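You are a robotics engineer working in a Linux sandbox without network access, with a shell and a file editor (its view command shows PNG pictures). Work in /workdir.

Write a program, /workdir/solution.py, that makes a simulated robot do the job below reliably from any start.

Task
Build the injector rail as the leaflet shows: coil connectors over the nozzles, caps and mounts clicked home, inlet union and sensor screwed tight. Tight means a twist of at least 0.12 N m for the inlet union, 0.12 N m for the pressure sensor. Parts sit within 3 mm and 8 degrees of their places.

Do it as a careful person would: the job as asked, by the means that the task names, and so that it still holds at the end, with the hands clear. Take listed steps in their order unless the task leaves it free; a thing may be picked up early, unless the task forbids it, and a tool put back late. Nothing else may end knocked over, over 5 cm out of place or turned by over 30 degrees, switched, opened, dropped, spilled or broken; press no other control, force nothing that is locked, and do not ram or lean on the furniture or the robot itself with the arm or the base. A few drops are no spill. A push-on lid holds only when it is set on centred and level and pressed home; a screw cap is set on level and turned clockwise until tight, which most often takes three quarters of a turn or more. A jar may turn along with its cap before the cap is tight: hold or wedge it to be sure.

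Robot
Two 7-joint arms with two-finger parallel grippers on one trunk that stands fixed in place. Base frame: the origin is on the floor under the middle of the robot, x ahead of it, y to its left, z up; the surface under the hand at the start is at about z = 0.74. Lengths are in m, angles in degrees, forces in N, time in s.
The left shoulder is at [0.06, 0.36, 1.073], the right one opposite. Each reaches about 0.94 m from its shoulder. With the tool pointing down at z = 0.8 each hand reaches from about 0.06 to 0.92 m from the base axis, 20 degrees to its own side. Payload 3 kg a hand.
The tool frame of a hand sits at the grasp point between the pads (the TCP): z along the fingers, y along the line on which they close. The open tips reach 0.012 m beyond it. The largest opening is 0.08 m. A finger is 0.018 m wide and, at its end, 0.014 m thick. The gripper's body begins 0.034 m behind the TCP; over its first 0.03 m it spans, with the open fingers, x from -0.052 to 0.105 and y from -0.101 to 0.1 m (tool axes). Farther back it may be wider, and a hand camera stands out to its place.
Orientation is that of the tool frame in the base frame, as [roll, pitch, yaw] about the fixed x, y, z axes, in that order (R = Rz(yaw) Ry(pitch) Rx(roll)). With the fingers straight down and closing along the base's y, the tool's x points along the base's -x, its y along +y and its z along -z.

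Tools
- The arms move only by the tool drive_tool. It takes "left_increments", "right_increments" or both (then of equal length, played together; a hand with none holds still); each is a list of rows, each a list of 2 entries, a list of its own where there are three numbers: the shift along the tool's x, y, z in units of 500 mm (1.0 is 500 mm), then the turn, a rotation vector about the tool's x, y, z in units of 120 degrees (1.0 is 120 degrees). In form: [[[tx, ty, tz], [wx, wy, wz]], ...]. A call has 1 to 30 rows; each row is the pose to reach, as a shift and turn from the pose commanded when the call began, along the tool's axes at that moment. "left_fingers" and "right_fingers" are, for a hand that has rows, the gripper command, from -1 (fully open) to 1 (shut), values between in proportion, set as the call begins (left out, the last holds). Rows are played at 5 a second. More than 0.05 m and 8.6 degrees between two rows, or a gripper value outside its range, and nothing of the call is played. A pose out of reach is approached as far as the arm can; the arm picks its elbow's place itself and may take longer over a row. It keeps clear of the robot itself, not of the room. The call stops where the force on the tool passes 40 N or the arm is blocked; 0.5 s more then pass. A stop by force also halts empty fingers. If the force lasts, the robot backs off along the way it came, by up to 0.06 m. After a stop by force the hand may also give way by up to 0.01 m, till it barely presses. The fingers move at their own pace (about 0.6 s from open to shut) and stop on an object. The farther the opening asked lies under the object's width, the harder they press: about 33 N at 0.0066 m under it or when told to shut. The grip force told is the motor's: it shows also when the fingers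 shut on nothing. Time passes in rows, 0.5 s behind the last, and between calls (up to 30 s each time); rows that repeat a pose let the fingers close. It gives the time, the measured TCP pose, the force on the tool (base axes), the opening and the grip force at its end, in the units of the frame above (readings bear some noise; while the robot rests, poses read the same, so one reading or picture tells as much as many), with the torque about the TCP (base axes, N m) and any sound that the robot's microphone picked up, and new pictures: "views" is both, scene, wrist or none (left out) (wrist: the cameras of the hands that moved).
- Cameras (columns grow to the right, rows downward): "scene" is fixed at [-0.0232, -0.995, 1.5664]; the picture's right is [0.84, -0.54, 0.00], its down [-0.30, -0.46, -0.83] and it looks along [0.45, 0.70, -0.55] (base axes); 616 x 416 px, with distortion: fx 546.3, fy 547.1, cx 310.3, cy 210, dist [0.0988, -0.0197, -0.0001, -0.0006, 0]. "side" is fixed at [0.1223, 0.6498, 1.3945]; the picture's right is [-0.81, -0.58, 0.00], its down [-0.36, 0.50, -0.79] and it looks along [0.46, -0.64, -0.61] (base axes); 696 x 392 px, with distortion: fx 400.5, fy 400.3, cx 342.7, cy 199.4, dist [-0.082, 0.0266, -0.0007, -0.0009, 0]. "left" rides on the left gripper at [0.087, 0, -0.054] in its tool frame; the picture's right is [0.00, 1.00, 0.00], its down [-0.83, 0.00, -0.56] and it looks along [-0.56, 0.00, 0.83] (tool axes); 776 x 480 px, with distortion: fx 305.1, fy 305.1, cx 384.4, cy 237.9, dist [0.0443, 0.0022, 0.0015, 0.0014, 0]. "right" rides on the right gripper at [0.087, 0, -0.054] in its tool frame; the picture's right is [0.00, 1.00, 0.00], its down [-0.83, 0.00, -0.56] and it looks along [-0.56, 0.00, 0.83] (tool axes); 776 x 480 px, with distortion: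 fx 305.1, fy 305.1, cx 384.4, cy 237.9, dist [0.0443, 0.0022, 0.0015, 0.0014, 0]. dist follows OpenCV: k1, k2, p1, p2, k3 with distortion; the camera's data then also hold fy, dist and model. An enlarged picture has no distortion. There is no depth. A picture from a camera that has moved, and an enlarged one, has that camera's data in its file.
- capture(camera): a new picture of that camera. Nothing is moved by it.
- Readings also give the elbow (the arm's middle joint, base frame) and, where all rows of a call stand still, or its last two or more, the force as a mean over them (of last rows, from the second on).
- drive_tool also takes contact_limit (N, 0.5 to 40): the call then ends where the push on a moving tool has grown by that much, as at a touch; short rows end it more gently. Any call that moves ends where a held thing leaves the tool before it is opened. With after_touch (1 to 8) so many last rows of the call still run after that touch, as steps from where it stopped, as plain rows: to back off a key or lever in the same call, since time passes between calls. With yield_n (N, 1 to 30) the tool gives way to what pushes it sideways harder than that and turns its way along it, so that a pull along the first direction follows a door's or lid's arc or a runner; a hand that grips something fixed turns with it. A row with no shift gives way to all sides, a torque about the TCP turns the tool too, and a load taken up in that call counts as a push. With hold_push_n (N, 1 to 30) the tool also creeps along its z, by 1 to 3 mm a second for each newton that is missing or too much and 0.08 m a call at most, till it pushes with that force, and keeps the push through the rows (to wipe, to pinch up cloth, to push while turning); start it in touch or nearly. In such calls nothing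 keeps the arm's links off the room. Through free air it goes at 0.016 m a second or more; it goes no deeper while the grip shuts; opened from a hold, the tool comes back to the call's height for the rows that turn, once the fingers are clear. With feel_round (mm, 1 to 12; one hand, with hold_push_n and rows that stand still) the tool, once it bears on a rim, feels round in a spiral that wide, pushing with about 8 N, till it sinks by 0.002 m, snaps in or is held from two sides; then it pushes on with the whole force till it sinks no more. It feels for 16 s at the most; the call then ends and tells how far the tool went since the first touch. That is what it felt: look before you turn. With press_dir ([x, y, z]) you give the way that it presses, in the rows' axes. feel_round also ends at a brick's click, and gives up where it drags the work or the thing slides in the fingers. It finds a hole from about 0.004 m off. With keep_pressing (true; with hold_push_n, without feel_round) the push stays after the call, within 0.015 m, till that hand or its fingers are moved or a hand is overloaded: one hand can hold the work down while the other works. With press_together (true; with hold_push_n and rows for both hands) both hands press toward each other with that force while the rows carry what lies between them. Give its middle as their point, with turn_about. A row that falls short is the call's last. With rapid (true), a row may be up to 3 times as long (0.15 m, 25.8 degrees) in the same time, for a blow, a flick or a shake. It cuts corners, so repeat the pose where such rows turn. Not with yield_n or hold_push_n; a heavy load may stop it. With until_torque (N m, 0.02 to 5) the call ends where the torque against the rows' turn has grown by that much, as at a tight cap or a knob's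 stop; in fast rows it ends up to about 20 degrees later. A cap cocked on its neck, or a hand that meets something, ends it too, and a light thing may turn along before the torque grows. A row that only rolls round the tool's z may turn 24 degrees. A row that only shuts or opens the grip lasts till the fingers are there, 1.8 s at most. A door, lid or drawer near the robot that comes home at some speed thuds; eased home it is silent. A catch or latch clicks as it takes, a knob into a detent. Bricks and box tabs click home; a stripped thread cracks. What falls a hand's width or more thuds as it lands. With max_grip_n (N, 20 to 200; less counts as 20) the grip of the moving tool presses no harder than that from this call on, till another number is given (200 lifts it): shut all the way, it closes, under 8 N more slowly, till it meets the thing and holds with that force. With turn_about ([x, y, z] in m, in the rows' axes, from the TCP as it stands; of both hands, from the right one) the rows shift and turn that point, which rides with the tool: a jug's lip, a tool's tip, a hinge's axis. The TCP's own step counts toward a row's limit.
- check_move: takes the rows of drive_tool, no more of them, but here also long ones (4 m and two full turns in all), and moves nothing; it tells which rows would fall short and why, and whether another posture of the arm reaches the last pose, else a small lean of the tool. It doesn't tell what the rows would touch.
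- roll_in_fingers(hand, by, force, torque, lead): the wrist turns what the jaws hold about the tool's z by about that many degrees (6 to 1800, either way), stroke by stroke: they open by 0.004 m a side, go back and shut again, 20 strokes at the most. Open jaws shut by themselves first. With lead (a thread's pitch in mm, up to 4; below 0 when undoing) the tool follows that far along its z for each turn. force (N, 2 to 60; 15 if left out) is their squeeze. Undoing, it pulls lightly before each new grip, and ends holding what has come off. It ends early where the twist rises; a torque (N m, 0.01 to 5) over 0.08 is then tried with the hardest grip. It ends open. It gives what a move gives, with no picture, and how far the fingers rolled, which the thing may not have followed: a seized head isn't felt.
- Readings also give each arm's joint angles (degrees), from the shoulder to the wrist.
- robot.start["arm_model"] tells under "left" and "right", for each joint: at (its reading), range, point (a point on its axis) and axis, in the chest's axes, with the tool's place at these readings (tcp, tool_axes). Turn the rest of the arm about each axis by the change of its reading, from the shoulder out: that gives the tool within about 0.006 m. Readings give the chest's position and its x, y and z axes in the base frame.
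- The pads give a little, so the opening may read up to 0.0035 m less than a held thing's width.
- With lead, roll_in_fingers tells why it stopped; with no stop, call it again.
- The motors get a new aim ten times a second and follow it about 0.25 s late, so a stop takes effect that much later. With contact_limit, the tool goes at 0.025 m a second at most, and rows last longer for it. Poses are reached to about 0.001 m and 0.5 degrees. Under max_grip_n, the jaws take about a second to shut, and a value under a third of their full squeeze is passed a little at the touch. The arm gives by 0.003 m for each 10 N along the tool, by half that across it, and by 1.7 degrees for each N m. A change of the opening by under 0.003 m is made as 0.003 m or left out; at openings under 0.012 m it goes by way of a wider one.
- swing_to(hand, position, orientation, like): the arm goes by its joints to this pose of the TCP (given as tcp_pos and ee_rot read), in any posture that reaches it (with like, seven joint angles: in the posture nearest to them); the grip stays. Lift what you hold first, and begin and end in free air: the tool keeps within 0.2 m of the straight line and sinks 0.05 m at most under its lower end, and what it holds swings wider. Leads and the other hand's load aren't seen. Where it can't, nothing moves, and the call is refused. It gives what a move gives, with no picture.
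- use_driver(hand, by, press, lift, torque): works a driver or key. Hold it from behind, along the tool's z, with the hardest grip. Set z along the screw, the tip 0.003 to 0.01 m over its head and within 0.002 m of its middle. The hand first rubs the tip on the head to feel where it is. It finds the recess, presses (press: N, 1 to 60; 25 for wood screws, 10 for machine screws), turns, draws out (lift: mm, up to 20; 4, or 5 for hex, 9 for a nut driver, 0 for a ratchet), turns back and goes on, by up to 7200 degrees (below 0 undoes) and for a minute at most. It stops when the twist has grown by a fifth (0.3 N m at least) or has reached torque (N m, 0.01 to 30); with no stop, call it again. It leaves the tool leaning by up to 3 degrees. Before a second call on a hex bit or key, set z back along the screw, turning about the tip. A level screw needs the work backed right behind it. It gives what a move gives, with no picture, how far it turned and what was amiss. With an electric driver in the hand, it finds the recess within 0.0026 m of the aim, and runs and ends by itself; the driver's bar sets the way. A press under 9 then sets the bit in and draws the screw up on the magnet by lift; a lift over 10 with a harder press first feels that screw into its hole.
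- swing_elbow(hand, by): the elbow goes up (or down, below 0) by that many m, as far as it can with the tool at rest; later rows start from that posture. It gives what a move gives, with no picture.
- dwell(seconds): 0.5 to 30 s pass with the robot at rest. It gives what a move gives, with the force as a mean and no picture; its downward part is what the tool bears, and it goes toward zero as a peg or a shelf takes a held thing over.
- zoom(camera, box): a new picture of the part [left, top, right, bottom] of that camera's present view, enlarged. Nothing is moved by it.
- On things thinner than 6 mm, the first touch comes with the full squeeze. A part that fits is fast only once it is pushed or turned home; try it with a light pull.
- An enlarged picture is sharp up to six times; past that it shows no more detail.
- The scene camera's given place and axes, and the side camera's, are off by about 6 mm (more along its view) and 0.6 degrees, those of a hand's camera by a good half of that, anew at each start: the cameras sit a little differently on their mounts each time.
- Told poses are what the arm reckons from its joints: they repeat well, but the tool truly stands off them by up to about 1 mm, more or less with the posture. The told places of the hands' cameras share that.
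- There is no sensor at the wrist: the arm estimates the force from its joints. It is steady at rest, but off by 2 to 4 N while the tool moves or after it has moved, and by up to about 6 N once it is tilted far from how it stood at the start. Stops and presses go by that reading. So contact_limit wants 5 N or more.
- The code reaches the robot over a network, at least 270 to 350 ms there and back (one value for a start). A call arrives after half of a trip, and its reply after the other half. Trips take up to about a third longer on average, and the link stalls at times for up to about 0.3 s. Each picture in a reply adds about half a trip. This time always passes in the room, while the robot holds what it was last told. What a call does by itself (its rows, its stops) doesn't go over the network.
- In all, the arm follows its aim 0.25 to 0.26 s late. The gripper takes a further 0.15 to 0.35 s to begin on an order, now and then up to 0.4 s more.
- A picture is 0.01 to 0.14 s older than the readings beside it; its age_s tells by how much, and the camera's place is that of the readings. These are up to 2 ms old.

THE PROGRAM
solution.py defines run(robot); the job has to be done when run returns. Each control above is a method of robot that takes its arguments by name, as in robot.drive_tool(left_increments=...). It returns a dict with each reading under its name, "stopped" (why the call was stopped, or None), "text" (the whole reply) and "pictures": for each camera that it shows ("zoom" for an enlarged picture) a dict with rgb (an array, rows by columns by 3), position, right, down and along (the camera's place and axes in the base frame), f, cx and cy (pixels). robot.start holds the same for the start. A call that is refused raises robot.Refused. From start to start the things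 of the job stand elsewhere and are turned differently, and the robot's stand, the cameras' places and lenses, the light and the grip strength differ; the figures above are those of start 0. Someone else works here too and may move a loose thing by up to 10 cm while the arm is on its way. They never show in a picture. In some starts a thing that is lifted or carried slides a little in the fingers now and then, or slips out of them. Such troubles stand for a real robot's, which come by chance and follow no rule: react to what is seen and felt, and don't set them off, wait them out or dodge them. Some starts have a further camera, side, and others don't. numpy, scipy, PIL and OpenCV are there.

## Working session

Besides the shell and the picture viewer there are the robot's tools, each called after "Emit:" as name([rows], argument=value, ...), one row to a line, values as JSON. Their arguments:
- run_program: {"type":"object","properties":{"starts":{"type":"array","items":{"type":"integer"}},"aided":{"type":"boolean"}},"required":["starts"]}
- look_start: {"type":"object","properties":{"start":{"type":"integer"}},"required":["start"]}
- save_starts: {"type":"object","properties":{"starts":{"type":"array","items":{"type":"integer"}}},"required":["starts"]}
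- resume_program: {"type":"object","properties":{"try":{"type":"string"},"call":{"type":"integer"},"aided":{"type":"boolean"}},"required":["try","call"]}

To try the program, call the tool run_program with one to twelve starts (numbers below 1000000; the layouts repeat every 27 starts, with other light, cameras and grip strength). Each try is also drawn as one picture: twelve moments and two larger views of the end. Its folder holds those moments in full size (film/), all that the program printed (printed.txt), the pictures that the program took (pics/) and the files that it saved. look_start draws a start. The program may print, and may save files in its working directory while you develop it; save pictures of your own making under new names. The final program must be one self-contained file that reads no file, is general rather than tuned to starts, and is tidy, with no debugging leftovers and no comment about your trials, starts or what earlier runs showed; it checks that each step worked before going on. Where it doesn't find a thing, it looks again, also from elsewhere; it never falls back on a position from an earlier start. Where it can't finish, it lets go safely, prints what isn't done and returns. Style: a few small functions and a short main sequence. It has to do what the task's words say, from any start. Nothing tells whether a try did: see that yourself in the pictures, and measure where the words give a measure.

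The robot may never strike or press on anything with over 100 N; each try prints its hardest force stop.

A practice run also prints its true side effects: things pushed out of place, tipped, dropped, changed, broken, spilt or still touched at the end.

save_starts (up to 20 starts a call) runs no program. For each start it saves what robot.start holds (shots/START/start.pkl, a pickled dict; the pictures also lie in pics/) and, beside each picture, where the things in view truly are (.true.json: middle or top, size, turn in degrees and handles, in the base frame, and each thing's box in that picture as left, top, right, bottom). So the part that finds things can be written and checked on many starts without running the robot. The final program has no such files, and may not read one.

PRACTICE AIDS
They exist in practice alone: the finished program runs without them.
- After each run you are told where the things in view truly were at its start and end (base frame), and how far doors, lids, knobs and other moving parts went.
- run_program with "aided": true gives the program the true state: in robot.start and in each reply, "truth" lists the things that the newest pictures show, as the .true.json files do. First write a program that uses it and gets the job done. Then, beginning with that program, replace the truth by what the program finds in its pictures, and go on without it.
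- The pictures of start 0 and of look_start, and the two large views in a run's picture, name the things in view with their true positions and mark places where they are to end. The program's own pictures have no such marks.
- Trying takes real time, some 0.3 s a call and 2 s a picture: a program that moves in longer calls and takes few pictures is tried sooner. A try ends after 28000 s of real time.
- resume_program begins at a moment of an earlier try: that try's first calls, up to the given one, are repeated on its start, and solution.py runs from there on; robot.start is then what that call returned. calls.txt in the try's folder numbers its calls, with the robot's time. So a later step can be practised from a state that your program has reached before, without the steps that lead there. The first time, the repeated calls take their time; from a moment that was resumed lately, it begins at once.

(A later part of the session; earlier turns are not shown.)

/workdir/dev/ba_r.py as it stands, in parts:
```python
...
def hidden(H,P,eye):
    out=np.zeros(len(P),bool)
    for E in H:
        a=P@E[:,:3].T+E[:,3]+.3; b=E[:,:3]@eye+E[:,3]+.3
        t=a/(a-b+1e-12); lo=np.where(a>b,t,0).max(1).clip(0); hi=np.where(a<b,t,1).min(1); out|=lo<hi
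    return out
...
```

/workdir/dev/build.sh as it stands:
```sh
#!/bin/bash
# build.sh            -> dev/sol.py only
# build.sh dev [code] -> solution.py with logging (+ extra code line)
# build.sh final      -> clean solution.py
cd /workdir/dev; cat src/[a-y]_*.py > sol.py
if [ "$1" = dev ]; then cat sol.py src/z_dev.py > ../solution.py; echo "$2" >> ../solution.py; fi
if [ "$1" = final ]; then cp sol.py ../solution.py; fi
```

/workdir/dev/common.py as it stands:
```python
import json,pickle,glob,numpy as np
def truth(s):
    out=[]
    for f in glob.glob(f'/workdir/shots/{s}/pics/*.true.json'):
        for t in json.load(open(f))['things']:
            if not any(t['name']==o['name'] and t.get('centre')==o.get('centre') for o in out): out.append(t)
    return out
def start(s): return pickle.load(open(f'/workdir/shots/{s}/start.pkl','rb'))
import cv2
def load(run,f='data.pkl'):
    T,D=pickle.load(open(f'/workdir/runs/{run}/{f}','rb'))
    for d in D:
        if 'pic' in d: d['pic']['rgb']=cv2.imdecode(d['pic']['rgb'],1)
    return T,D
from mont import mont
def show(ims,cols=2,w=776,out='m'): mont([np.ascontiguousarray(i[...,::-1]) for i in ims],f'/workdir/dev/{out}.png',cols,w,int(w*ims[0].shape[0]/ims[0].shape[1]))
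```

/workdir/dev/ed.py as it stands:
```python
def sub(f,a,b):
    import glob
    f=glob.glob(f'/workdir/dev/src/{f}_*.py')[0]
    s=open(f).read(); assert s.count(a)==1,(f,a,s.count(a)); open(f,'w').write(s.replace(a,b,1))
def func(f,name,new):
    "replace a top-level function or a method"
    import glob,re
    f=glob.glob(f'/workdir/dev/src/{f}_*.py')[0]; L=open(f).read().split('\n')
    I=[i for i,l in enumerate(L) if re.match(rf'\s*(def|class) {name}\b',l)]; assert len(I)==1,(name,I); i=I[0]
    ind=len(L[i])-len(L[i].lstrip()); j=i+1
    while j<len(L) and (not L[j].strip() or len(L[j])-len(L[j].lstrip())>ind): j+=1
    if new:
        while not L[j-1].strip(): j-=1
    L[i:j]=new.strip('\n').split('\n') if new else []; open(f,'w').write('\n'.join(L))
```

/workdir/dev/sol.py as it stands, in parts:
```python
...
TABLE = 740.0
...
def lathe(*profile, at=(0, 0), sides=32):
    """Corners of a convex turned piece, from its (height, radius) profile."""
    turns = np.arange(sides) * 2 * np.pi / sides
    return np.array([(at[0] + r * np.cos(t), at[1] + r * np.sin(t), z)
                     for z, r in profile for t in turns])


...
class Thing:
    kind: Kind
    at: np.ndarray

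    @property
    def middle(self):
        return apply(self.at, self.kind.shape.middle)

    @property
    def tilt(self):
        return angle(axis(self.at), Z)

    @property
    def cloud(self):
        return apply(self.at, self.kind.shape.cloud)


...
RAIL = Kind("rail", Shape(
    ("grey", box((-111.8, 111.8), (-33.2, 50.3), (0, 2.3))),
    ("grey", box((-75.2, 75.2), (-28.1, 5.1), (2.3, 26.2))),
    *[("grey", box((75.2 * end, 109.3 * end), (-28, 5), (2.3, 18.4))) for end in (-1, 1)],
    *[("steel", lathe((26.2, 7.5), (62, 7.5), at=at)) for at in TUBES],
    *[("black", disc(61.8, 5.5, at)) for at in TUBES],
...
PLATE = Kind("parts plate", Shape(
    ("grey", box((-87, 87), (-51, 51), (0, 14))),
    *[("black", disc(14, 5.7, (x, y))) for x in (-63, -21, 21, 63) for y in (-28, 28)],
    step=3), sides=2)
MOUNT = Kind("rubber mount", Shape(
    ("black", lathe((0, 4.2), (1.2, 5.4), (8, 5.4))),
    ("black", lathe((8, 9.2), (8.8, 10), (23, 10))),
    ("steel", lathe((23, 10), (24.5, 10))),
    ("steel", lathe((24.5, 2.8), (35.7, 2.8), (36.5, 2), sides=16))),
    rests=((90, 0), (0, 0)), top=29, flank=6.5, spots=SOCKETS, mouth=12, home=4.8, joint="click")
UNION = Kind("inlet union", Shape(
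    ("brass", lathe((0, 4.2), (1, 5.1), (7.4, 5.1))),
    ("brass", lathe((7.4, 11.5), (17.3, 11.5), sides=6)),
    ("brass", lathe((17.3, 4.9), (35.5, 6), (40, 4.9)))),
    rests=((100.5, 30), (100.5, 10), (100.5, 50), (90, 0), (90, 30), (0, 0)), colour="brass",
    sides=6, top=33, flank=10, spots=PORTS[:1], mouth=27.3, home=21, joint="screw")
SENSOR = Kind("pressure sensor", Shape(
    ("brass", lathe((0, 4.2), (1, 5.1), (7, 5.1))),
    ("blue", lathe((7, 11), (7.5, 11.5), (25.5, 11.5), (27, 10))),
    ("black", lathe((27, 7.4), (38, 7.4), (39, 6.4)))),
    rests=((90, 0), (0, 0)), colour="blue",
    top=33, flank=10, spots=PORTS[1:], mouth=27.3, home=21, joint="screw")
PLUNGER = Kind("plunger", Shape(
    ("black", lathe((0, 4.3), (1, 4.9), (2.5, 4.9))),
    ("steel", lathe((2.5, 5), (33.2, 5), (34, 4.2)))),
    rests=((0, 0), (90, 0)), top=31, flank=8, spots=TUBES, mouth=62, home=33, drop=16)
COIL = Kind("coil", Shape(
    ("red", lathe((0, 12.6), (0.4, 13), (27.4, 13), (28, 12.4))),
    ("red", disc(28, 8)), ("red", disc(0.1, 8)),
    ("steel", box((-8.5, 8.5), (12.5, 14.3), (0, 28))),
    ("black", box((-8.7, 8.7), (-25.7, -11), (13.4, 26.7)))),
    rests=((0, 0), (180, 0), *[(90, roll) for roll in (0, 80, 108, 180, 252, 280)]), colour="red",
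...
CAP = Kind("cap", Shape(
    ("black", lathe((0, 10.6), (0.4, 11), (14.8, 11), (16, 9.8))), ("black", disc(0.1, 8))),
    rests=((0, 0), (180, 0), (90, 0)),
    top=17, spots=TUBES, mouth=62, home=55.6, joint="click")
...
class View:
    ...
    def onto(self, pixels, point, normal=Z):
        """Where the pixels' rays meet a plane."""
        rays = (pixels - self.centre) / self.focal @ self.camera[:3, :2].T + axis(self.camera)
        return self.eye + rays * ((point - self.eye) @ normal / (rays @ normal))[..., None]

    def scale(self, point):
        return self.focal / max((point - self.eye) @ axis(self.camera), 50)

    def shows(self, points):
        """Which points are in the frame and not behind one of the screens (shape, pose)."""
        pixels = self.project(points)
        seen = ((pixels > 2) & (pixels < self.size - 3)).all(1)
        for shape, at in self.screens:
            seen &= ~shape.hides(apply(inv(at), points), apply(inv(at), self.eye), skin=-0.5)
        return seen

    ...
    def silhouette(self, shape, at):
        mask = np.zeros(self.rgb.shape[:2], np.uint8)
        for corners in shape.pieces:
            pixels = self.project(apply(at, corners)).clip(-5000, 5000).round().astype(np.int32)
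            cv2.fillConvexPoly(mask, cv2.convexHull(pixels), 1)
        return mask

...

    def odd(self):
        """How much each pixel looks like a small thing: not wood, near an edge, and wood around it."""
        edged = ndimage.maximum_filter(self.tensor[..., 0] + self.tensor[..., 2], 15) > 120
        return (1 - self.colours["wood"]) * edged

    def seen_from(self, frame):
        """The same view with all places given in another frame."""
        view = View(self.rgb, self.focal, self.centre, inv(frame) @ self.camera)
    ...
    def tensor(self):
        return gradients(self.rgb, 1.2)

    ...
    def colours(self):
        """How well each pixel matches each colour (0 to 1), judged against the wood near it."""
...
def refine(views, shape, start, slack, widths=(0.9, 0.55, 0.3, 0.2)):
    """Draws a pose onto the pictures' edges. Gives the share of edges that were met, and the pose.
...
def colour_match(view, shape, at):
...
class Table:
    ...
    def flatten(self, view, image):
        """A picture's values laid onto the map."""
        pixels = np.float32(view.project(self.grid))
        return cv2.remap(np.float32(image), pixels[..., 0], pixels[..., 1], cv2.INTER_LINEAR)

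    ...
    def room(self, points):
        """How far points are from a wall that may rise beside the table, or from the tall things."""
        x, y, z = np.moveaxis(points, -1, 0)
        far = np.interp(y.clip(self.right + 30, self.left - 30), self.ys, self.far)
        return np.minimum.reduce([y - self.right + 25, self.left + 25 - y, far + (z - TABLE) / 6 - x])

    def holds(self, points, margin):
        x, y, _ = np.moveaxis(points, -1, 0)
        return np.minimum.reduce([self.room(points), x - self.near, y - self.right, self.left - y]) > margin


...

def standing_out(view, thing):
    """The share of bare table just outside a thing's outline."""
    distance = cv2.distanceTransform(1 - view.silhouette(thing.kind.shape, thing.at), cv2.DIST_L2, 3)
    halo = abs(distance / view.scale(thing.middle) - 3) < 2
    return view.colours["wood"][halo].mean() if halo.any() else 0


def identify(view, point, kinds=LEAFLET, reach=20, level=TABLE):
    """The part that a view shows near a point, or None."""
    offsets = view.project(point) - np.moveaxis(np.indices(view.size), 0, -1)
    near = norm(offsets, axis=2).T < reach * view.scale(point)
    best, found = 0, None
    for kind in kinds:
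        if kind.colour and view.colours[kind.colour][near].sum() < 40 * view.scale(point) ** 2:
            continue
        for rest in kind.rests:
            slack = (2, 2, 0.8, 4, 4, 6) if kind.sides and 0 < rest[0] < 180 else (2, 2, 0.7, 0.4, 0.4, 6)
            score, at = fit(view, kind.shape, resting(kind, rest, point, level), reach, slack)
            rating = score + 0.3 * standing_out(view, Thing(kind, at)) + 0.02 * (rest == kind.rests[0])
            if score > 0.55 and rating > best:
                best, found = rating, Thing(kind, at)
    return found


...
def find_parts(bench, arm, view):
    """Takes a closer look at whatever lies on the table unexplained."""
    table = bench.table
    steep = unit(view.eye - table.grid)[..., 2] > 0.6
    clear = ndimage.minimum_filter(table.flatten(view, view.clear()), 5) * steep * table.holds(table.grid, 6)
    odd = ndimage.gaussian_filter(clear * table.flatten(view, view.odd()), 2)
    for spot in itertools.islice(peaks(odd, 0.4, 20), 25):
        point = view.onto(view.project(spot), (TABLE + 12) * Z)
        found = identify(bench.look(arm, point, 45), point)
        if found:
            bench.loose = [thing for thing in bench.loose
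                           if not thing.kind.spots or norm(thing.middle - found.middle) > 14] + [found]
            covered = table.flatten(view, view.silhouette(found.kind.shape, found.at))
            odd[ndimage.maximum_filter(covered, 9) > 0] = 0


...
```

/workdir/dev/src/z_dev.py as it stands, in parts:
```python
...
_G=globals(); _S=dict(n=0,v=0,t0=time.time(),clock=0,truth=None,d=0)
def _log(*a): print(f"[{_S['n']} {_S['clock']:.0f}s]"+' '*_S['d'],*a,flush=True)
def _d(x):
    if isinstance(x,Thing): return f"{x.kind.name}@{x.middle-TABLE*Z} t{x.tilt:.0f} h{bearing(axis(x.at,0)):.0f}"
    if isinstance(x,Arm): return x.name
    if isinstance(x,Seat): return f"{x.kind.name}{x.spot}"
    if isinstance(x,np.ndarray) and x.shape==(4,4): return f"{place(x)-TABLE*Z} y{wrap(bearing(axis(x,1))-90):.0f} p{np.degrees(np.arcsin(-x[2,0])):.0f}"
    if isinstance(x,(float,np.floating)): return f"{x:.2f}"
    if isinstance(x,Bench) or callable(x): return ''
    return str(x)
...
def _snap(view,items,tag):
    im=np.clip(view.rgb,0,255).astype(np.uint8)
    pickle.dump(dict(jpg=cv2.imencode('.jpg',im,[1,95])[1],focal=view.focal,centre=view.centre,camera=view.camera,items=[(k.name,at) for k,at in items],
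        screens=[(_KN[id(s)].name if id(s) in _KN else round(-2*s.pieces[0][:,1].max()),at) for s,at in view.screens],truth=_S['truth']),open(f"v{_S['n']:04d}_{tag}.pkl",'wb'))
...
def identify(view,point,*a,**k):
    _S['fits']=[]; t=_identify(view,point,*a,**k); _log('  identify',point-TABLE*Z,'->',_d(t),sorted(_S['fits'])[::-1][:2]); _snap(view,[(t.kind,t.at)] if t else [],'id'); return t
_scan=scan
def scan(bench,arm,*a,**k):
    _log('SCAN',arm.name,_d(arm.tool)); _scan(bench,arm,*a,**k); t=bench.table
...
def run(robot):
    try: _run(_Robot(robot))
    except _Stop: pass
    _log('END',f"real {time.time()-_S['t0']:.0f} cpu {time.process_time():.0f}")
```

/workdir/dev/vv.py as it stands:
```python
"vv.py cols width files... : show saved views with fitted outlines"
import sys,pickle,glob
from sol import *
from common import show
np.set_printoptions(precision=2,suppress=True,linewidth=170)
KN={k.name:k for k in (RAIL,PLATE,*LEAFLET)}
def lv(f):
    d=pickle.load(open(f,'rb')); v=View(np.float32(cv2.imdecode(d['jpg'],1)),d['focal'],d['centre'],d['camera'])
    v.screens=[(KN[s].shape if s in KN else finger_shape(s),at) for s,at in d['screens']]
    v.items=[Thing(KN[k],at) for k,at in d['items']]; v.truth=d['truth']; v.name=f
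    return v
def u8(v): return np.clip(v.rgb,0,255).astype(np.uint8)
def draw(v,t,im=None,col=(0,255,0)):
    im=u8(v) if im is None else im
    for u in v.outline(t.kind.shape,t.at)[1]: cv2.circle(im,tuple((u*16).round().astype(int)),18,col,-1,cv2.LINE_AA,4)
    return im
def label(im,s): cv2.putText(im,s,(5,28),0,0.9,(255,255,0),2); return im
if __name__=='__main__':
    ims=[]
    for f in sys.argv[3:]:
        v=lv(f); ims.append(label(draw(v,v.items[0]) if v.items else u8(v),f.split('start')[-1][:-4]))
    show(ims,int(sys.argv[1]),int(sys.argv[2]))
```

```bash
cd /workdir/dev && python - <<'E'
from ed import *
sub('b','''    ("brass", lathe((0, 4.2), (1, 5.1), (7.4, 5.1))),
    ("brass", lathe((7.4, 11.5), (17.3, 11.5), sides=6)),
    ("brass", lathe((17.3, 4.9), (35.5, 6), (40, 4.9)))),''','''    ("brass", lathe((0, 4.4), (0.7, 5.1), (6.8, 5.1))),
    ("brass", lathe((6.8, 10.9), (7.8, 11.5), (16.9, 11.5), sides=6)),
    ("brass", lathe((16.9, 5.1), (24.8, 5.1))),
    *[("brass", lathe((z, 6), (z + 5.1, 4.9))) for z in (24.8, 29.9, 34.9)]),''')
sub('b','''    at: np.ndarray

''','''    at: np.ndarray
    score: float = 1            # how well it matched the picture in which it was found

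''')
sub('e','''        return np.minimum.reduce([y - self.right + 25, self.left + 25 - y, far + (z - TABLE) / 6 - x])''',
'''        return np.minimum.reduce([y - min(self.right, -480) + 25, self.left + 25 - y, far + (z - TABLE) / 6 - x])''')
func('c','clear','''
    def clear(self, margin=0):
        """Which pixels show none of the screens, nor lie within so many pixels of one."""
        covered = np.any([self.silhouette(shape, at) for shape, at in self.screens], axis=0)
        return ~ndimage.maximum_filter(covered, 2 * margin + 1)
''')
func('c','odd','''
    def odd(self):
        """How much each pixel looks like an unknown thing: not wood, and near a sharp edge."""
        clear = self.clear(4)
        edged = ndimage.maximum_filter((self.tensor[..., 0] + self.tensor[..., 2]) * clear, 15) > 120
        return (1 - self.colours["wood"]) * edged * clear
''')
func('e','standing_out','''
def standing_out(view, thing):
    """The share of bare table just outside a thing's outline; none if the thing is largely hidden."""
    distance = cv2.distanceTransform(1 - view.silhouette(thing.kind.shape, thing.at), cv2.DIST_L2, 3)
    halo = abs(distance / view.scale(thing.middle) - 3) < 2
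    return view.colours["wood"][halo].mean() if view.shows(thing.cloud).mean() > 0.65 else 0
''')
sub('e','''            if score > 0.55 and rating > best:
                best, found = rating, Thing(kind, at)''','''            if score > 0.48 and rating > best:
                best, found = rating, Thing(kind, at, rating)''')
sub('e','best, found = 0, None','best, found = 0.7, None')
sub('e','''    clear = ndimage.minimum_filter(table.flatten(view, view.clear()), 5) * steep * table.holds(table.grid, 6)
    odd = ndimage.gaussian_filter(clear * table.flatten(view, view.odd()), 2)''','''    odd = ndimage.gaussian_filter(table.flatten(view, view.odd()) * steep * table.holds(table.grid, 6), 2)''')
sub('z',"_d(t),sorted","_d(t),t and round(t.score,2),sorted")
sub('z','''_scan=scan
''','''_fp=find_parts
def find_parts(bench,arm,view): _snap(view,[],'scan'); _fp(bench,arm,view)
_scan=scan
''')
E
./build.sh dev "SURVEY_ONLY=True"
cat > t10.py <<'E'
from vv import *
from common import truth
import sol
SH={'rail body':RAIL,'plunger':PLUNGER,'injector coil':COIL,'rubber mount':MOUNT,'inlet union':UNION,'pressure sensor':SENSOR,'coil cap':CAP,'parts plate':PLATE}
G={}
for r in sys.argv[1:]:
    T=truth(int(r.rstrip('/').split('start')[-1])%27)
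    for f in sorted(glob.glob(r+'/v*_id.pkl')):
        v=lv(f); p=v.onto(v.size/2,(TABLE+12)*Z); t=identify(v,p)
        if not t: continue
        e=min([norm(np.array(x['centre'])*1000-t.middle) for x in T if SH.get(x['name']) is t.kind])
        so=standing_out(v,t); cm=colour_match(v,t.kind.shape,t.at); met=refine([v],t.kind.shape,t.at,(1,1,1,1,1,1),(.2,))[0]
        row=np.array([t.score,met,cm,so,v.shows(t.cloud).mean()])
        if e>5: print('FALSE?',f[8:],t.kind.name,t.middle,round(t.tilt),row)
        else: G.setdefault(t.kind.name,[]).append(row)
for k,v in G.items(): print(k,len(v),np.min(v,0),np.median(v,0))
E
OMP_NUM_THREADS=1 python t10.py ../runs/014_start0 & OMP_NUM_THREADS=1 python t10.py ../runs/014_start[14] > b.txt; wait; cat b.txt
```

```text
FALSE? 014_start0/v0022_id.pkl cap [742.14 213.13 748.28] 0 [1.01 0.59 0.96 0.93 1.  ]
FALSE? 014_start0/v0029_id.pkl plunger [814.43 367.75 744.91] 90 [0.71 0.42 0.98 0.31 1.  ]
coil 6 [0.73 0.52 0.71 0.   0.04] [0.89 0.59 0.87 0.81 1.  ]
cap 3 [0.94 0.58 0.76 0.9  1.  ] [0.98 0.59 0.87 0.96 1.  ]
plunger 4 [1.   0.62 0.89 0.91 1.  ] [1.04 0.65 0.93 0.93 1.  ]
rubber mount 2 [0.94 0.54 0.98 0.72 1.  ] [0.95 0.55 0.98 0.79 1.  ]
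pressure sensor 1 [0.92 0.63 0.79 0.71 1.  ] [0.92 0.63 0.79 0.71 1.  ]
inlet union 1 [0.74 0.38 0.69 0.72 1.  ] [0.74 0.38 0.69 0.72 1.  ]
FALSE? 014_start1/v0009_id.pkl cap [486.27  89.8  748.17] 0 [0.99 0.59 0.95 0.88 1.  ]
FALSE? 014_start4/v0018_id.pkl cap [739.   292.55 748.26] 0 [0.91 0.69 0.62 0.78 1.  ]
coil 10 [0.71 0.47 0.7  0.   0.06] [0.89 0.55 0.85 0.85 1.  ]
cap 5 [0.9  0.6  0.64 0.81 1.  ] [1.01 0.61 0.96 0.91 1.  ]
pressure sensor 3 [0.72 0.57 0.87 0.   0.27] [0.96 0.6  0.88 0.77 1.  ]
rubber mount 4 [0.92 0.56 0.8  0.76 1.  ] [0.94 0.57 0.84 0.82 1.  ]
plunger 8 [0.73 0.57 0.89 0.   0.26] [1.07 0.67 0.96 0.93 1.  ]
inlet union 2 [0.85 0.5  0.81 0.69 1.  ] [0.87 0.5  0.88 0.71 1.  ]
```

```bash
cd /workdir/dev && python - <<'E'
from ed import *
func('e','standing_out','''
def standing_out(view, thing):
    """The share of bare table just outside a thing's outline; -1 if the thing is largely hidden."""
    distance = cv2.distanceTransform(1 - view.silhouette(thing.kind.shape, thing.at), cv2.DIST_L2, 3)
    halo = abs(distance / view.scale(thing.middle) - 3) < 2
    return view.colours["wood"][halo].mean() if view.shows(thing.cloud).mean() > 0.65 else -1
''')
sub('e','if score > 0.48 and rating > best:','if rating > max(best, 0.68 if kind.colour else 0.78):')
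sub('e','best, found = 0.7, None','best, found = 0, None')
sub('z','''def _log(*a): print(f"[{_S['n']} {_S['clock']:.0f}s]"+' '*_S['d'],*a,flush=True)''','''_F=open('log.txt','w'); _print=print
def _log(*a): _print(f"[{_S['n']} {_S['clock']:.0f}s]"+' '*_S['d'],*a,flush=True,file=_F)
def print(*a):
    _log('PRINT',*a)
    if a[0]!='inspect': _print(f"[{_S['n']}]",*a)''')
sub('z',"_log('END',","print('END',")
E
./build.sh dev
```

```text
(no output)
```

Emit:
run_program(starts=[0,1,2], aided=true)

```text
start 0: the program ran to its end; ended at 1107 s after 461 calls; force stops 0; side effects: none; picture: runs/015_start0/film.png
truly, at the start (base frame, m): rail body middle [0.608, -0.02, 0.771], turned -92.0 degrees; plunger middle [0.4, -0.248, 0.757], turned 163.0 degrees; injector coil middle [0.708, 0.144, 0.754], turned -87.0 degrees; plunger middle [0.694, 0.011, 0.757], turned 56.0 degrees; injector coil middle [0.604, 0.277, 0.754], turned 137.0 degrees; plunger middle [0.496, -0.176, 0.757], turned -101.0 degrees; injector coil middle [0.474, 0.093, 0.754], turned -145.0 degrees; plunger middle [0.742, -0.058, 0.757], turned 126.0 degrees; injector coil middle [0.455, 0.368, 0.754], turned -171.0 degrees; rubber mount middle [0.566, -0.413, 0.75], turned -110.0 degrees; rubber mount middle [0.742, -0.102, 0.75], turned 34.0 degrees; inlet union middle [0.774, -0.223, 0.749], turned -34.0 degrees; pressure sensor middle [0.731, -0.298, 0.751], turned 66.0 degrees; coil cap middle [0.621, 0.341, 0.748], turned 110.0 degrees; coil cap middle [0.529, 0.17, 0.748], turned -32.0 degrees; coil cap middle [0.548, 0.374, 0.748], turned -34.0 degrees
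truly, at the end (base frame, m): rail body middle [0.61, -0.024, 0.771], turned -92.0 degrees; plunger middle [0.641, -0.012, 0.748], turned 17.0 degrees; injector coil middle [0.595, 0.028, 0.781], turned -93.0 degrees; plunger middle [0.601, 0.028, 0.79], turned 36.0 degrees; injector coil middle [0.593, -0.04, 0.781], turned -91.0 degrees; plunger middle [0.632, 0.039, 0.748], turned 5.0 degrees; injector coil middle [0.594, -0.006, 0.781], turned -92.0 degrees; plunger middle [0.471, -0.015, 0.745], turned -180.0 degrees; injector coil middle [0.591, -0.073, 0.781], turned -92.0 degrees; rubber mount middle [0.648, 0.037, 0.763], turned 3.0 degrees; rubber mount middle [0.643, -0.087, 0.763], turned -21.0 degrees; inlet union middle [0.603, 0.073, 0.781], turned 14.0 degrees; pressure sensor middle [0.595, -0.119, 0.781], turned -87.0 degrees; coil cap middle [0.84, 0.152, 0.751], turned 73.0 degrees; coil cap middle [0.599, -0.006, 0.803], turned -33.0 degrees; coil cap middle [0.601, 0.028, 0.803], turned -128.0 degrees
[91] rubber mount: the left hand did not rise: None
[132] rubber mount: the right hand did not rise: None
[248] plunger: the plunger slipped out of the right hand
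[274] plunger: the plunger slipped out of the right hand
[282] plunger: the right arm has no safe way to go
[283] plunger: the right arm has no safe way to go
[284] plunger: the right arm has no safe way to go
[285] plunger: the right arm has no safe way to go
[286] plunger: the right arm has no safe way to go
[287] plunger: the right arm has no safe way to go
[288] plunger: the right arm has no safe way to go
[289] plunger: the right arm has no safe way to go
[290] plunger: the right arm has no safe way to go
[291] plunger: the right arm has no safe way to go
[376] cap: the cap slipped out of the left hand
[407] cap: the left hand did not rise: None
[427] cap: the left hand did not rise: None
[447] cap: the left hand did not rise: None
[447] cap: no cap can be picked up
[449] cap: no cap can be picked up
[450] cap: no cap can be picked up
[451] cap: no cap can be picked up
[452] cap: no cap can be picked up
[453] cap: no cap can be picked up
[454] cap: no cap can be picked up
[455] cap: no cap can be picked up
[456] cap: no cap can be picked up
[457] cap: no cap can be picked up
[458] cap: no cap can be picked up
[460] cap: no cap can be picked up
[461] END real 1265 cpu 130

start 1: the program ran to its end; ended at 1136 s after 447 calls; force stops 0; side effects: none; picture: runs/015_start1/film.png
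truly, at the start (base frame, m): rail body middle [0.548, -0.141, 0.771], turned -153.0 degrees; plunger middle [0.644, -0.26, 0.757], turned -15.0 degrees; injector coil middle [0.706, 0.22, 0.754], turned -138.0 degrees; plunger middle [0.434, -0.289, 0.757], turned 71.0 degrees; injector coil middle [0.772, -0.044, 0.754], turned -35.0 degrees; plunger middle [0.778, -0.287, 0.757], turned -43.0 degrees; injector coil middle [0.626, 0.264, 0.754], turned 146.0 degrees; plunger middle [0.56, -0.423, 0.757], turned -125.0 degrees; injector coil middle [0.705, 0.1, 0.754], turned -127.0 degrees; rubber mount middle [0.815, -0.172, 0.75], turned -133.0 degrees; rubber mount middle [0.471, -0.319, 0.75], turned -80.0 degrees; inlet union middle [0.821, -0.418, 0.749], turned 67.0 degrees; pressure sensor middle [0.713, -0.083, 0.751], turned -73.0 degrees; coil cap middle [0.762, 0.027, 0.748], turned -96.0 degrees; coil cap middle [0.559, 0.009, 0.748], turned 175.0 degrees; coil cap middle [0.499, 0.04, 0.748], turned 28.0 degrees
truly, at the end (base frame, m): rail body middle [0.552, -0.142, 0.771], turned -153.0 degrees; plunger middle [0.651, -0.134, 0.748], turned -170.0 degrees; injector coil middle [0.559, -0.119, 0.781], turned -153.0 degrees; plunger middle [0.507, -0.068, 0.745], turned -78.0 degrees; injector coil middle [0.497, -0.149, 0.781], turned -152.0 degrees; plunger middle [0.604, -0.062, 0.745], turned -37.0 degrees; injector coil middle [0.59, -0.103, 0.781], turned -154.0 degrees; plunger middle [0.5, -0.155, 0.79], turned -101.0 degrees; injector coil middle [0.529, -0.134, 0.781], turned -152.0 degrees; rubber mount middle [0.815, -0.172, 0.75], turned -133.0 degrees; rubber mount middle [0.623, -0.146, 0.763], turned -61.0 degrees; inlet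 union middle [0.632, -0.088, 0.781], turned 114.0 degrees; pressure sensor middle [0.461, -0.175, 0.781], turned 104.0 degrees; coil cap middle [0.501, -0.155, 0.803], turned -71.0 degrees; coil cap middle [0.592, -0.109, 0.803], turned 54.0 degrees; coil cap middle [0.562, -0.124, 0.803], turned -8.0 degrees
[88] rubber mount: the left hand did not rise: None
[88] rubber mount: no rubber mount can be picked up
[91] rubber mount: no rubber mount can be picked up
[93] rubber mount: no rubber mount can be picked up
[95] rubber mount: no rubber mount can be picked up
[97] rubber mount: no rubber mount can be picked up
[99] rubber mount: no rubber mount can be picked up
[101] rubber mount: no rubber mount can be picked up
[103] rubber mount: no rubber mount can be picked up
[105] rubber mount: no rubber mount can be picked up
[107] rubber mount: no rubber mount can be picked up
[109] rubber mount: no rubber mount can be picked up
[111] rubber mount: no rubber mount can be picked up
[118] inlet union: the inlet union slipped out of the right hand
[237] plunger: the plunger cannot be made out in the right hand
[314] coil: the coil slipped out of the right hand
[385] cap: the right hand did not rise: None
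[405] cap: the right hand did not rise: None
[425] cap: the right hand did not rise: None
[445] cap: the right hand did not rise: None
[447] END real 1383 cpu 186

start 2: the program ran to its end; ended at 1250 s after 515 calls; force stops 0; side effects: none; picture: runs/015_start2/film.png
truly, at the start (base frame, m): rail body middle [0.47, 0.002, 0.771], turned -133.0 degrees; plunger middle [0.608, 0.009, 0.757], turned 163.0 degrees; injector coil middle [0.674, 0.109, 0.754], turned -47.0 degrees; plunger middle [0.481, -0.453, 0.757], turned -72.0 degrees; injector coil middle [0.688, 0.012, 0.754], turned -116.0 degrees; plunger middle [0.703, -0.051, 0.757], turned 160.0 degrees; injector coil middle [0.558, 0.235, 0.754], turned 51.0 degrees; plunger middle [0.508, -0.199, 0.757], turned 40.0 degrees; injector coil middle [0.553, 0.458, 0.754], turned 141.0 degrees; rubber mount middle [0.461, -0.4, 0.75], turned 15.0 degrees; rubber mount middle [0.712, -0.322, 0.75], turned 40.0 degrees; inlet union middle [0.401, -0.338, 0.749], turned 156.0 degrees; pressure sensor middle [0.442, -0.19, 0.751], turned 167.0 degrees; coil cap middle [0.557, 0.15, 0.748], turned -66.0 degrees; coil cap middle [0.529, 0.35, 0.748], turned 10.0 degrees; coil cap middle [0.69, 0.348, 0.748], turned 56.0 degrees
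truly, at the end (base frame, m): rail body middle [0.474, 0.005, 0.771], turned -135.0 degrees; plunger middle [0.502, 0.048, 0.79], turned -152.0 degrees; injector coil middle [0.499, 0.052, 0.781], turned -135.0 degrees; plunger middle [0.479, 0.025, 0.79], turned -45.0 degrees; injector coil middle [0.475, 0.029, 0.781], turned -135.0 degrees; plunger middle [0.562, -0.047, 0.745], turned 105.0 degrees; injector coil middle [0.45, 0.005, 0.781], turned -135.0 degrees; plunger middle [0.43, -0.023, 0.79], turned 162.0 degrees; injector coil middle [0.426, -0.019, 0.781], turned -135.0 degrees; rubber mount middle [0.543, 0.023, 0.763], turned -45.0 degrees; rubber mount middle [0.455, -0.064, 0.763], turned 101.0 degrees; inlet union middle [0.535, 0.08, 0.781], turned -173.0 degrees; pressure sensor middle [0.398, -0.055, 0.781], turned -109.0 degrees; coil cap middle [0.454, 0.001, 0.803], turned -63.0 degrees; coil cap middle [0.43, -0.023, 0.803], turned -20.0 degrees; coil cap middle [0.502, 0.049, 0.803], turned -96.0 degrees
[100] rubber mount: the left hand did not rise: None
[143] rubber mount: the right hand did not rise: None
[166] inlet union: the rail is not where it was
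[183] inlet union: the rail is not where it was
[287] plunger: the plunger did not go into its seat
[455] cap: the left hand did not rise: None
[475] cap: the left hand did not rise: None
[495] cap: the left hand did not rise: None
[513] cap: the left hand did not rise: None
[515] END real 1603 cpu 257
```

```bash
cd /workdir; awk '/SURVEYED/{p=1} p' runs/015_start0/log.txt | grep -v "missing\|LOOK_ROUND\|safe way" | cut -c1-210 | sed -n '1,24p;52,150p'
```

```text
[64 115s] PICK  rubber mount@[ 566.1 -412.7    9.8] t90 h160 right [ 562.1 -423.7   14.4] y70 p0 30.00
[66 118s]    identify [ 566.1 -412.7    9.8] -> rubber mount@[ 565.3 -412.1    9.4] t90 h161 1.04 [(0.72, 'rubber mount'), (0.48, 'rubber mount')]
[67 124s]    < drive_tool right [ 561.2 -422.6   26.4] F [-1.7, -0.3, 0.7] op 30.2 ["right joints allow a turn about the tool's z of: [240.0, -170.0]"]
[68 127s]    < drive_tool right [ 561.5 -423.4   14.4] F [-2.4, -0.3, 0.6] op 30.2 ["right joints allow a turn about the tool's z of: [240.0, -170.0]"]
[69 129s]    < drive_tool right [ 561.4 -423.4   14.4] F [-3.5, 0.4, 0.2] op 18.7 ["right joints allow a turn about the tool's z of: [240.0, -170.0]"]
[70 131s]    < drive_tool right [ 561.1 -423.2  135.7] F [-2.2, -1.3, -2.1] op 18.7 ["right joints allow a turn about the tool's z of: [240.0, -140.0]"]
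[70 131s] HAND_OVER  right rubber mount(-62, 35.6)
[72 135s]    fit check_grip 0.69 [ 1.   0.  -0.7] [ 0.   0.4 -0.1]
[74 142s]    < drive_tool left [420.3  39.5 191.7] F [0.9, -1.6, -3.6] op 35.6 ["left joints allow a turn about the tool's z of: [80.0, -240.0]"]
[75 142s]    fit hand_over 0.61 [ 0.8 -0.5 -0.2] [ 0.2 -0.   0. ]
[76 145s]    < drive_tool left [419.9  17.9 173.2] F [2.1, -1.1, -1.8] op 35.6 ["left joints allow a turn about the tool's z of: [70.0, -250.0]"]
[77 147s]    < drive_tool left [420.1  18.  173.3] F [2.8, -0.7, -1.8] op 18.7 ["left joints allow a turn about the tool's z of: [70.0, -250.0]"]
[78 148s]    < drive_tool right [419.5  -0.  160.2] F [-1.0, -0.1, -0.5] op 36.4 ["right joints allow a turn about the tool's z of: [250.0, -70.0]"]
[79 150s]    < drive_tool right [419.7 -42.5 202.6] F [-0.6, 0.2, -2.2] op 36.4 ["right joints allow a turn about the tool's z of: [240.0, -80.0]"]
[79 150s] INSERT  left rubber mount(-62, 35.6)
[82 159s]    fit check_grip 0.68 [-0.4  0.2 -0. ] [0. 0. 0.]
[83 159s]    fit follow 0.61 [0.5 0.8 0.2] [-0.1  0.2 -0.2]
[84 163s]    < drive_tool left [645.4  41.4  52.3] F [0.9, 1.3, -2.4] op 18.7 ["left joints allow a turn about the tool's z of: [270.0, -120.0]"]
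[85 163s]    fit check_grip 0.65 [ 0. -0.  0.] [ 0.1 -0.1  0. ]
[86 163s]    fit follow 0.73 [-0.5  0.3 -0. ] [-0.  -0.  -0.2]
[87 166s]    < drive_tool left [645.6  41.5  50.5] F [0.5, -0.8, -0.9] op 18.7 ["left joints allow a turn about the tool's z of: [270.0, -120.0]"]
[88 169s]    < drive_tool left [646.3  41.   35.6] F [1.0, 0.1, 0.1] op 18.7 ["left joints allow a turn about the tool's z of: [270.0, -120.0]", 'stopped in row 10 (left hand): touch']
[88 169s]    depth 6.1 xy [-61.5  36.3]
[88 169s]  PRESS left rubber mount(-62, 35.6)
[117 244s]    < drive_tool right [421.1 -18.7 171.9] F [-1.0, -1.7, -0.1] op 36.0 ["right joints allow a turn about the tool's z of: [250.0, -70.0]"]
[118 246s]    < drive_tool right [420.9 -18.7 171.9] F [-1.8, -1.5, -0.4] op 18.7 ["right joints allow a turn about the tool's z of: [250.0, -70.0]"]
[119 247s]    < drive_tool left [421.1  -0.1 160.3] F [1.1, -0.4, -3.4] op 35.6 ["left joints allow a turn about the tool's z of: [70.0, -250.0]"]
[120 249s]    < drive_tool left [420.3  42.3 202.3] F [0.4, -2.6, -4.2] op 35.6 ["left joints allow a turn about the tool's z of: [80.0, -240.0]"]
[120 249s] INSERT  right rubber mount(62, 35.6)
[123 258s]    fit check_grip 0.66 [ 0.3  0.2 -0.5] [-0.2 -0.4  0. ]
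[124 258s]    fit follow 0.64 [ 0.3 -0.4 -0.4] [ 0.   0.1 -0. ]
[125 262s]    < drive_tool right [642.  -83.6  51.3] F [-0.2, -0.7, 0.2] op 18.7 ["right joints allow a turn about the tool's z of: [120.0, -270.0]"]
[126 262s]    fit check_grip 0.69 [-0.5 -0.   0.4] [-0.   0.4  0. ]
[127 262s]    fit follow 0.73 [-0.   0.1 -0.3] [0.  0.  0.1]
[128 266s]    < drive_tool right [641.6 -82.1  48.8] F [-0.4, -0.5, 0.7] op 18.7 ["right joints allow a turn about the tool's z of: [120.0, -270.0]"]
[129 269s]    < drive_tool right [642.7 -82.6  34.5] F [-3.6, -1.8, 4.7] op 18.7 ["right joints allow a turn about the tool's z of: [120.0, -270.0]"]
[129 269s]    depth 6.2 xy [61.8 36.4]
[129 269s]  PRESS right rubber mount(62, 35.6)
[130 271s]     < drive_tool right [643.7 -82.2  32.6] F [-10.7, -5.5, 28.4] op 18.7 ["right joints allow a turn about the tool's z of: [120.0, -270.0]", 'heard: snap']
[131 274s]    < drive_tool right [643.6 -82.3  32.6] F [-0.6, 0.6, -1.1] op 28.8 ["right joints allow a turn about the tool's z of: [120.0, -270.0]"]
[131 274s]  INSPECT  right rubber mount(62, 35.6)
[132 276s]     < drive_tool right [642.6 -82.7 120.4] F [-0.3, -1.9, -1.1] op 28.8 ["right joints allow a turn about the tool's z of: [120.0, -270.0]"]
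[132 276s] PRINT rubber mount: the right hand did not rise: None
[132 276s] PICK  inlet union@[ 770.8 -220.6   11.4] t98 h-43 right [ 767.8 -224.5   16.5] y52 p12 30.11
[133 278s]    < drive_tool right [642.7 -82.5 134.9] F [-0.7, -0.6, -0.1] op 28.8 ["right joints allow a turn about the tool's z of: [120.0, -270.0]"]
[135 280s]    identify [ 770.8 -220.6   11.4] -> inlet union@[ 773.5 -223.7   10.2] t100 h-40 0.87 [(0.59, 'inlet union'), (0.58, 'inlet union')]
[136 287s]    < drive_tool right [ 770.6 -227.3   28.2] F [-1.9, -0.4, 0.6] op 28.8 ["right joints allow a turn about the tool's z of: [200.0, -180.0]"]
[137 289s]    < drive_tool right [ 770.9 -227.4   16.8] F [-1.2, -0.6, 0.4] op 28.8 ["right joints allow a turn about the tool's z of: [200.0, -180.0]"]
[138 291s]    < drive_tool right [ 770.9 -227.4   17. ] F [-1.0, -0.2, 0.5] op 21.2 ["right joints allow a turn about the tool's z of: [200.0, -180.0]"]
[139 293s]    < drive_tool right [ 770.5 -227.2  135.1] F [-0.4, -2.5, -0.6] op 21.2 ["right joints allow a turn about the tool's z of: [190.0, -180.0]"]
[139 293s] SET_DOWN  right 
[141 301s]    < drive_tool right [470.8 -19.6  29.7] F [-2.9, -1.3, -0.6] op 21.2 ["right joints allow a turn about the tool's z of: [170.0, -250.0]"]
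[142 303s]    < drive_tool right [470.2 -19.9  18.6] F [-2.8, -2.3, 0.8] op 21.2 ["right joints allow a turn about the tool's z of: [170.0, -250.0]"]
[143 305s]    < drive_tool right [470.2 -19.9  18.6] F [-2.7, -2.1, -0.4] op 30.2 ["right joints allow a turn about the tool's z of: [170.0, -250.0]"]
[144 307s]    < drive_tool right [469.7 -20.2 134.8] F [-1.8, -2.0, 1.0] op 30.2 ["right joints allow a turn about the tool's z of: [160.0, -240.0]"]
[144 307s] PICK  inlet union@[472.5 -17.7  11.1] t89 h-45 left [479.6 -10.6  13.9] y-135 p0 30.11
[147 313s]    identify [472.5 -17.7  11.1] -> inlet union@[471.7 -18.5  10.2] t100 h-52 0.93 [(0.67, 'inlet union'), (0.58, 'inlet union')]
[148 320s]    < drive_tool left [479.  -11.7  26.9] F [0.0, -0.9, -1.6] op 29.5 ["left joints allow a turn about the tool's z of: [150.0, -250.0]"]
[149 322s]    < drive_tool left [479.  -11.4  13.4] F [2.9, -0.6, -0.7] op 29.5 ["left joints allow a turn about the tool's z of: [150.0, -250.0]"]
[150 324s]    < drive_tool left [479.  -11.4  13.5] F [2.2, -0.8, -1.3] op 21.6 ["left joints allow a turn about the tool's z of: [150.0, -250.0]"]
[151 326s]    < drive_tool left [478.6 -11.  135.3] F [0.0, -1.9, -1.7] op 21.2 ["left joints allow a turn about the tool's z of: [150.0, -250.0]"]
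[151 326s] HAND_OVER  left inlet union(-96, -11.5)
[153 330s]    fit check_grip 0.59 [ 0.6 -0.3  2. ] [-1.6  3.3  1.4]
[155 337s]    < drive_tool right [418.4 -47.  185.4] F [-0.7, -3.1, -0.6] op 36.4 ["right joints allow a turn about the tool's z of: [260.0, -60.0]"]
[156 337s]    fit hand_over 0.56 [0.2 0.5 1.2] [-1.1  0.4  0.8]
[157 340s]    < drive_tool right [420.7 -22.  172. ] F [-2.4, -2.0, -1.4] op 36.4 ["right joints allow a turn about the tool's z of: [260.0, -60.0]"]
[158 342s]    < drive_tool right [420.4 -22.  172.2] F [-3.1, -2.4, -1.3] op 11.2 ["right joints allow a turn about the tool's z of: [260.0, -60.0]"]
[159 344s]    < drive_tool left [420.4  -0.3 160.2] F [2.4, -0.9, -2.4] op 36.4 ["left joints allow a turn about the tool's z of: [70.0, -250.0]"]
[160 346s]    < drive_tool left [420.9  42.7 202.8] F [1.3, -1.0, -2.7] op 36.4 ["left joints allow a turn about the tool's z of: [80.0, -240.0]"]
[160 346s] INSERT  right inlet union(-96, -11.5)
[163 353s]    fit check_grip 0.56 [-0.3  0.   0.8] [-0.1  3.4 -2.2]
[164 353s]    fit follow 0.67 [ 0.5  0.5 -1. ] [0.1 0.2 0.2]
[165 358s]    < drive_tool right [599.1  76.   72.5] F [-2.0, -2.1, 0.9] op 11.2 ["right joints allow a turn about the tool's z of: [190.0, -180.0]"]
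[166 358s]    fit check_grip 0.55 [-1.4  0.1  1.4] [ 1.6  0.5 -1.2]
[167 358s]    fit follow 0.81 [ 0.3 -0.2 -0.4] [0.1 0.1 0. ]
[168 361s]    < drive_tool right [599.6  74.3  71.4] F [-2.3, -1.6, 0.6] op 11.2 ["right joints allow a turn about the tool's z of: [190.0, -180.0]"]
[169 364s]    < drive_tool right [600.   74.7  57.9] F [-5.5, -1.9, 5.1] op 11.2 ["right joints allow a turn about the tool's z of: [190.0, -180.0]"]
[169 364s]    depth 5.2 xy [-96.4 -10.8]
[169 364s]  SCREW right inlet union(-96, -11.5)
[170 429s]     < roll_in_fingers right [600.5  72.6  56. ] F [-1.3, -0.1, -1.3] op 18.4 ['fingers rolled: 1070.0', 'strokes: 7']
[171 449s]     < roll_in_fingers right [600.2  72.9  55.7] F [-0.7, -2.0, -1.1] op 18.7 ['fingers rolled: 2.0', 'strokes: 2', 'stopped: the twist at the wrist rose to the torque asked for']
[172 450s]    < drive_tool right [600.3  72.9  55.7] F [-0.6, -2.0, -1.2] op 18.7 ["right joints allow a turn about the tool's z of: [190.0, -190.0]"]
[172 450s]  INSPECT  right inlet union(-96, -11.5)
[173 452s]     < drive_tool right [599.8  72.7 134.8] F [-1.4, -0.7, -0.3] op 18.7 ["right joints allow a turn about the tool's z of: [190.0, -190.0]"]
[174 452s]     fit follow 0.71 [ 0.  -3.2 -0.6] [-0.   0.2 -0.2]
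[175 452s]     fit inspect 0.64 [ 0.  -0.6  1.5] [-0.  -0.1 16.2]
[175 452s]   PRINT inspect 0.64 [0.6 0.  1.5] [ 0.1 -0.  16.2] True
[175 452s] PICK  pressure sensor@[ 730.9 -295.7   11.2] t90 h156 right [ 726.9 -304.3   14.3] y66 p0 32.78
[177 456s]    identify [ 730.9 -295.7   11.2] -> pressure sensor@[ 731.5 -297.7   11.9] t90 h156 1.04 [(0.72, 'pressure sensor'), (0.34, 'pressure sensor')]
[178 462s]    < drive_tool right [ 727.2 -305.5   26. ] F [-0.7, -0.2, 1.9] op 32.8 ["right joints allow a turn about the tool's z of: [210.0, -170.0]"]
[179 464s]    < drive_tool right [ 727.4 -306.3   14.2] F [-1.9, -0.7, 0.6] op 32.8 ["right joints allow a turn about the tool's z of: [210.0, -170.0]"]
[180 466s]    < drive_tool right [ 727.5 -306.4   14.3] F [-1.8, -0.8, 0.6] op 21.6 ["right joints allow a turn about the tool's z of: [210.0, -170.0]"]
[181 469s]    < drive_tool right [ 727.9 -306.1  135.2] F [-0.6, 1.6, -1.0] op 21.6 ["right joints allow a turn about the tool's z of: [210.0, -170.0]"]
[181 469s] HAND_OVER  right pressure sensor(96, -11.5)
[183 472s]    fit check_grip 0.66 [-0.4 -0.1  1.1] [ 0.  -1.3 -0.2]
[185 479s]    < drive_tool left [418.4  37.9 194.5] F [-0.5, -0.7, -2.1] op 36.4 ["left joints allow a turn about the tool's z of: [80.0, -240.0]"]
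[186 479s]    fit hand_over 0.59 [ 0.1 -1.4 -0.1] [-1.1  0.2 -0.2]
[187 482s]    < drive_tool left [420.4  17.3 173.4] F [-0.6, -0.8, -2.6] op 36.4 ["left joints allow a turn about the tool's z of: [70.0, -250.0]"]
[188 484s]    < drive_tool left [420.2  17.4 173.5] F [-1.6, -1.6, -2.2] op 21.6 ["left joints allow a turn about the tool's z of: [70.0, -250.0]"]
[189 486s]    < drive_tool right [419.8  -0.2 159.9] F [-1.9, -0.1, -0.4] op 35.6 ["right joints allow a turn about the tool's z of: [250.0, -70.0]"]
[190 487s]    < drive_tool right [420.2 -42.6 202.7] F [-2.0, -1.3, -2.0] op 35.6 ["right joints allow a turn about the tool's z of: [240.0, -80.0]"]
[190 487s] INSERT  left pressure sensor(96, -11.5)
[193 495s]    fit check_grip 0.72 [ 0.2 -0.3 -0.2] [ 0.2 -0.2 -0. ]
[194 495s]    fit follow 0.62 [ 0.8 -0.3 -0.6] [ 0.1  0.  -0.5]
[195 499s]    < drive_tool left [ 594.3 -118.4   70.4] F [0.7, -0.4, -0.6] op 21.6 ["left joints allow a turn about the tool's z of: [180.0, -190.0]"]
[196 499s]    fit check_grip 0.71 [-0. -0. -0.] [-0.  -0.1 -0.1]
[197 499s]    fit follow 0.72 [-0.  -0.4 -0.2] [-0.   0.1  0.3]
[198 502s]    < drive_tool left [ 594.3 -118.4   68. ] F [2.1, 0.9, -0.3] op 21.6 ["left joints allow a turn about the tool's z of: [180.0, -190.0]"]
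[199 505s]    < drive_tool left [ 594.9 -118.7   57.3] F [0.0, 0.9, 0.4] op 21.6 ["left joints allow a turn about the tool's z of: [180.0, -190.0]", 'stopped in row 9 (left hand): touch']
[199 505s]    depth 2.3 xy [ 95.7 -11.2]
[199 505s]  SCREW left pressure sensor(96, -11.5)
[200 568s]     < roll_in_fingers left [ 592.6 -117.8   54.2] F [1.2, -0.9, -0.1] op 34.2 ['fingers rolled: 1060.0', 'strokes: 7']
[201 588s]     < roll_in_fingers left [ 593.5 -117.2   53.6] F [0.3, -0.1, -0.1] op 33.5 ['fingers rolled: 2.0', 'strokes: 2', 'stopped: the twist at the wrist rose to the torque asked for']
[202 590s]    < drive_tool left [ 593.5 -117.2   53.6] F [0.2, -0.2, -0.2] op 33.5 ["left joints allow a turn about the tool's z of: [190.0, -180.0]"]
[202 590s]  INSPECT  left pressure sensor(96, -11.5)
[203 592s]     < drive_tool left [ 593.1 -117.   135.5] F [2.3, -2.2, -0.3] op 33.5 ["left joints allow a turn about the tool's z of: [190.0, -180.0]"]
[204 592s]     fit follow 0.64 [-0.5  1.1 -0.3] [-0.1 -0.  -0.2]
[205 592s]     fit inspect 0.67 [-0.3  0.2  0.3] [-0.1  0.  -0.2]
[205 592s]   PRINT inspect 0.67 [-0.2 -0.4  0.3] [-0.  -0.1 -0.2] True
[205 592s] PICK  plunger@[694.4  10.6  17.1] t0 h1 left [694.4  10.6  31.1] y-29 p0 19.98
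[207 597s]    identify [694.4  10.6  17.1] -> plunger@[694.2  10.3  17.1] t0 h1 1.01 [(0.72, 'plunger'), (0.44, 'plunger')]
[208 602s]    < drive_tool left [693.9  11.   42.9] F [3.3, 0.4, -0.1] op 19.4 ["left joints allow a turn about the tool's z of: [230.0, -140.0]"]
[209 604s]    < drive_tool left [693.9   9.3  31.1] F [2.1, -1.8, -1.2] op 19.4 ["left joints allow a turn about the tool's z of: [230.0, -140.0]"]
```

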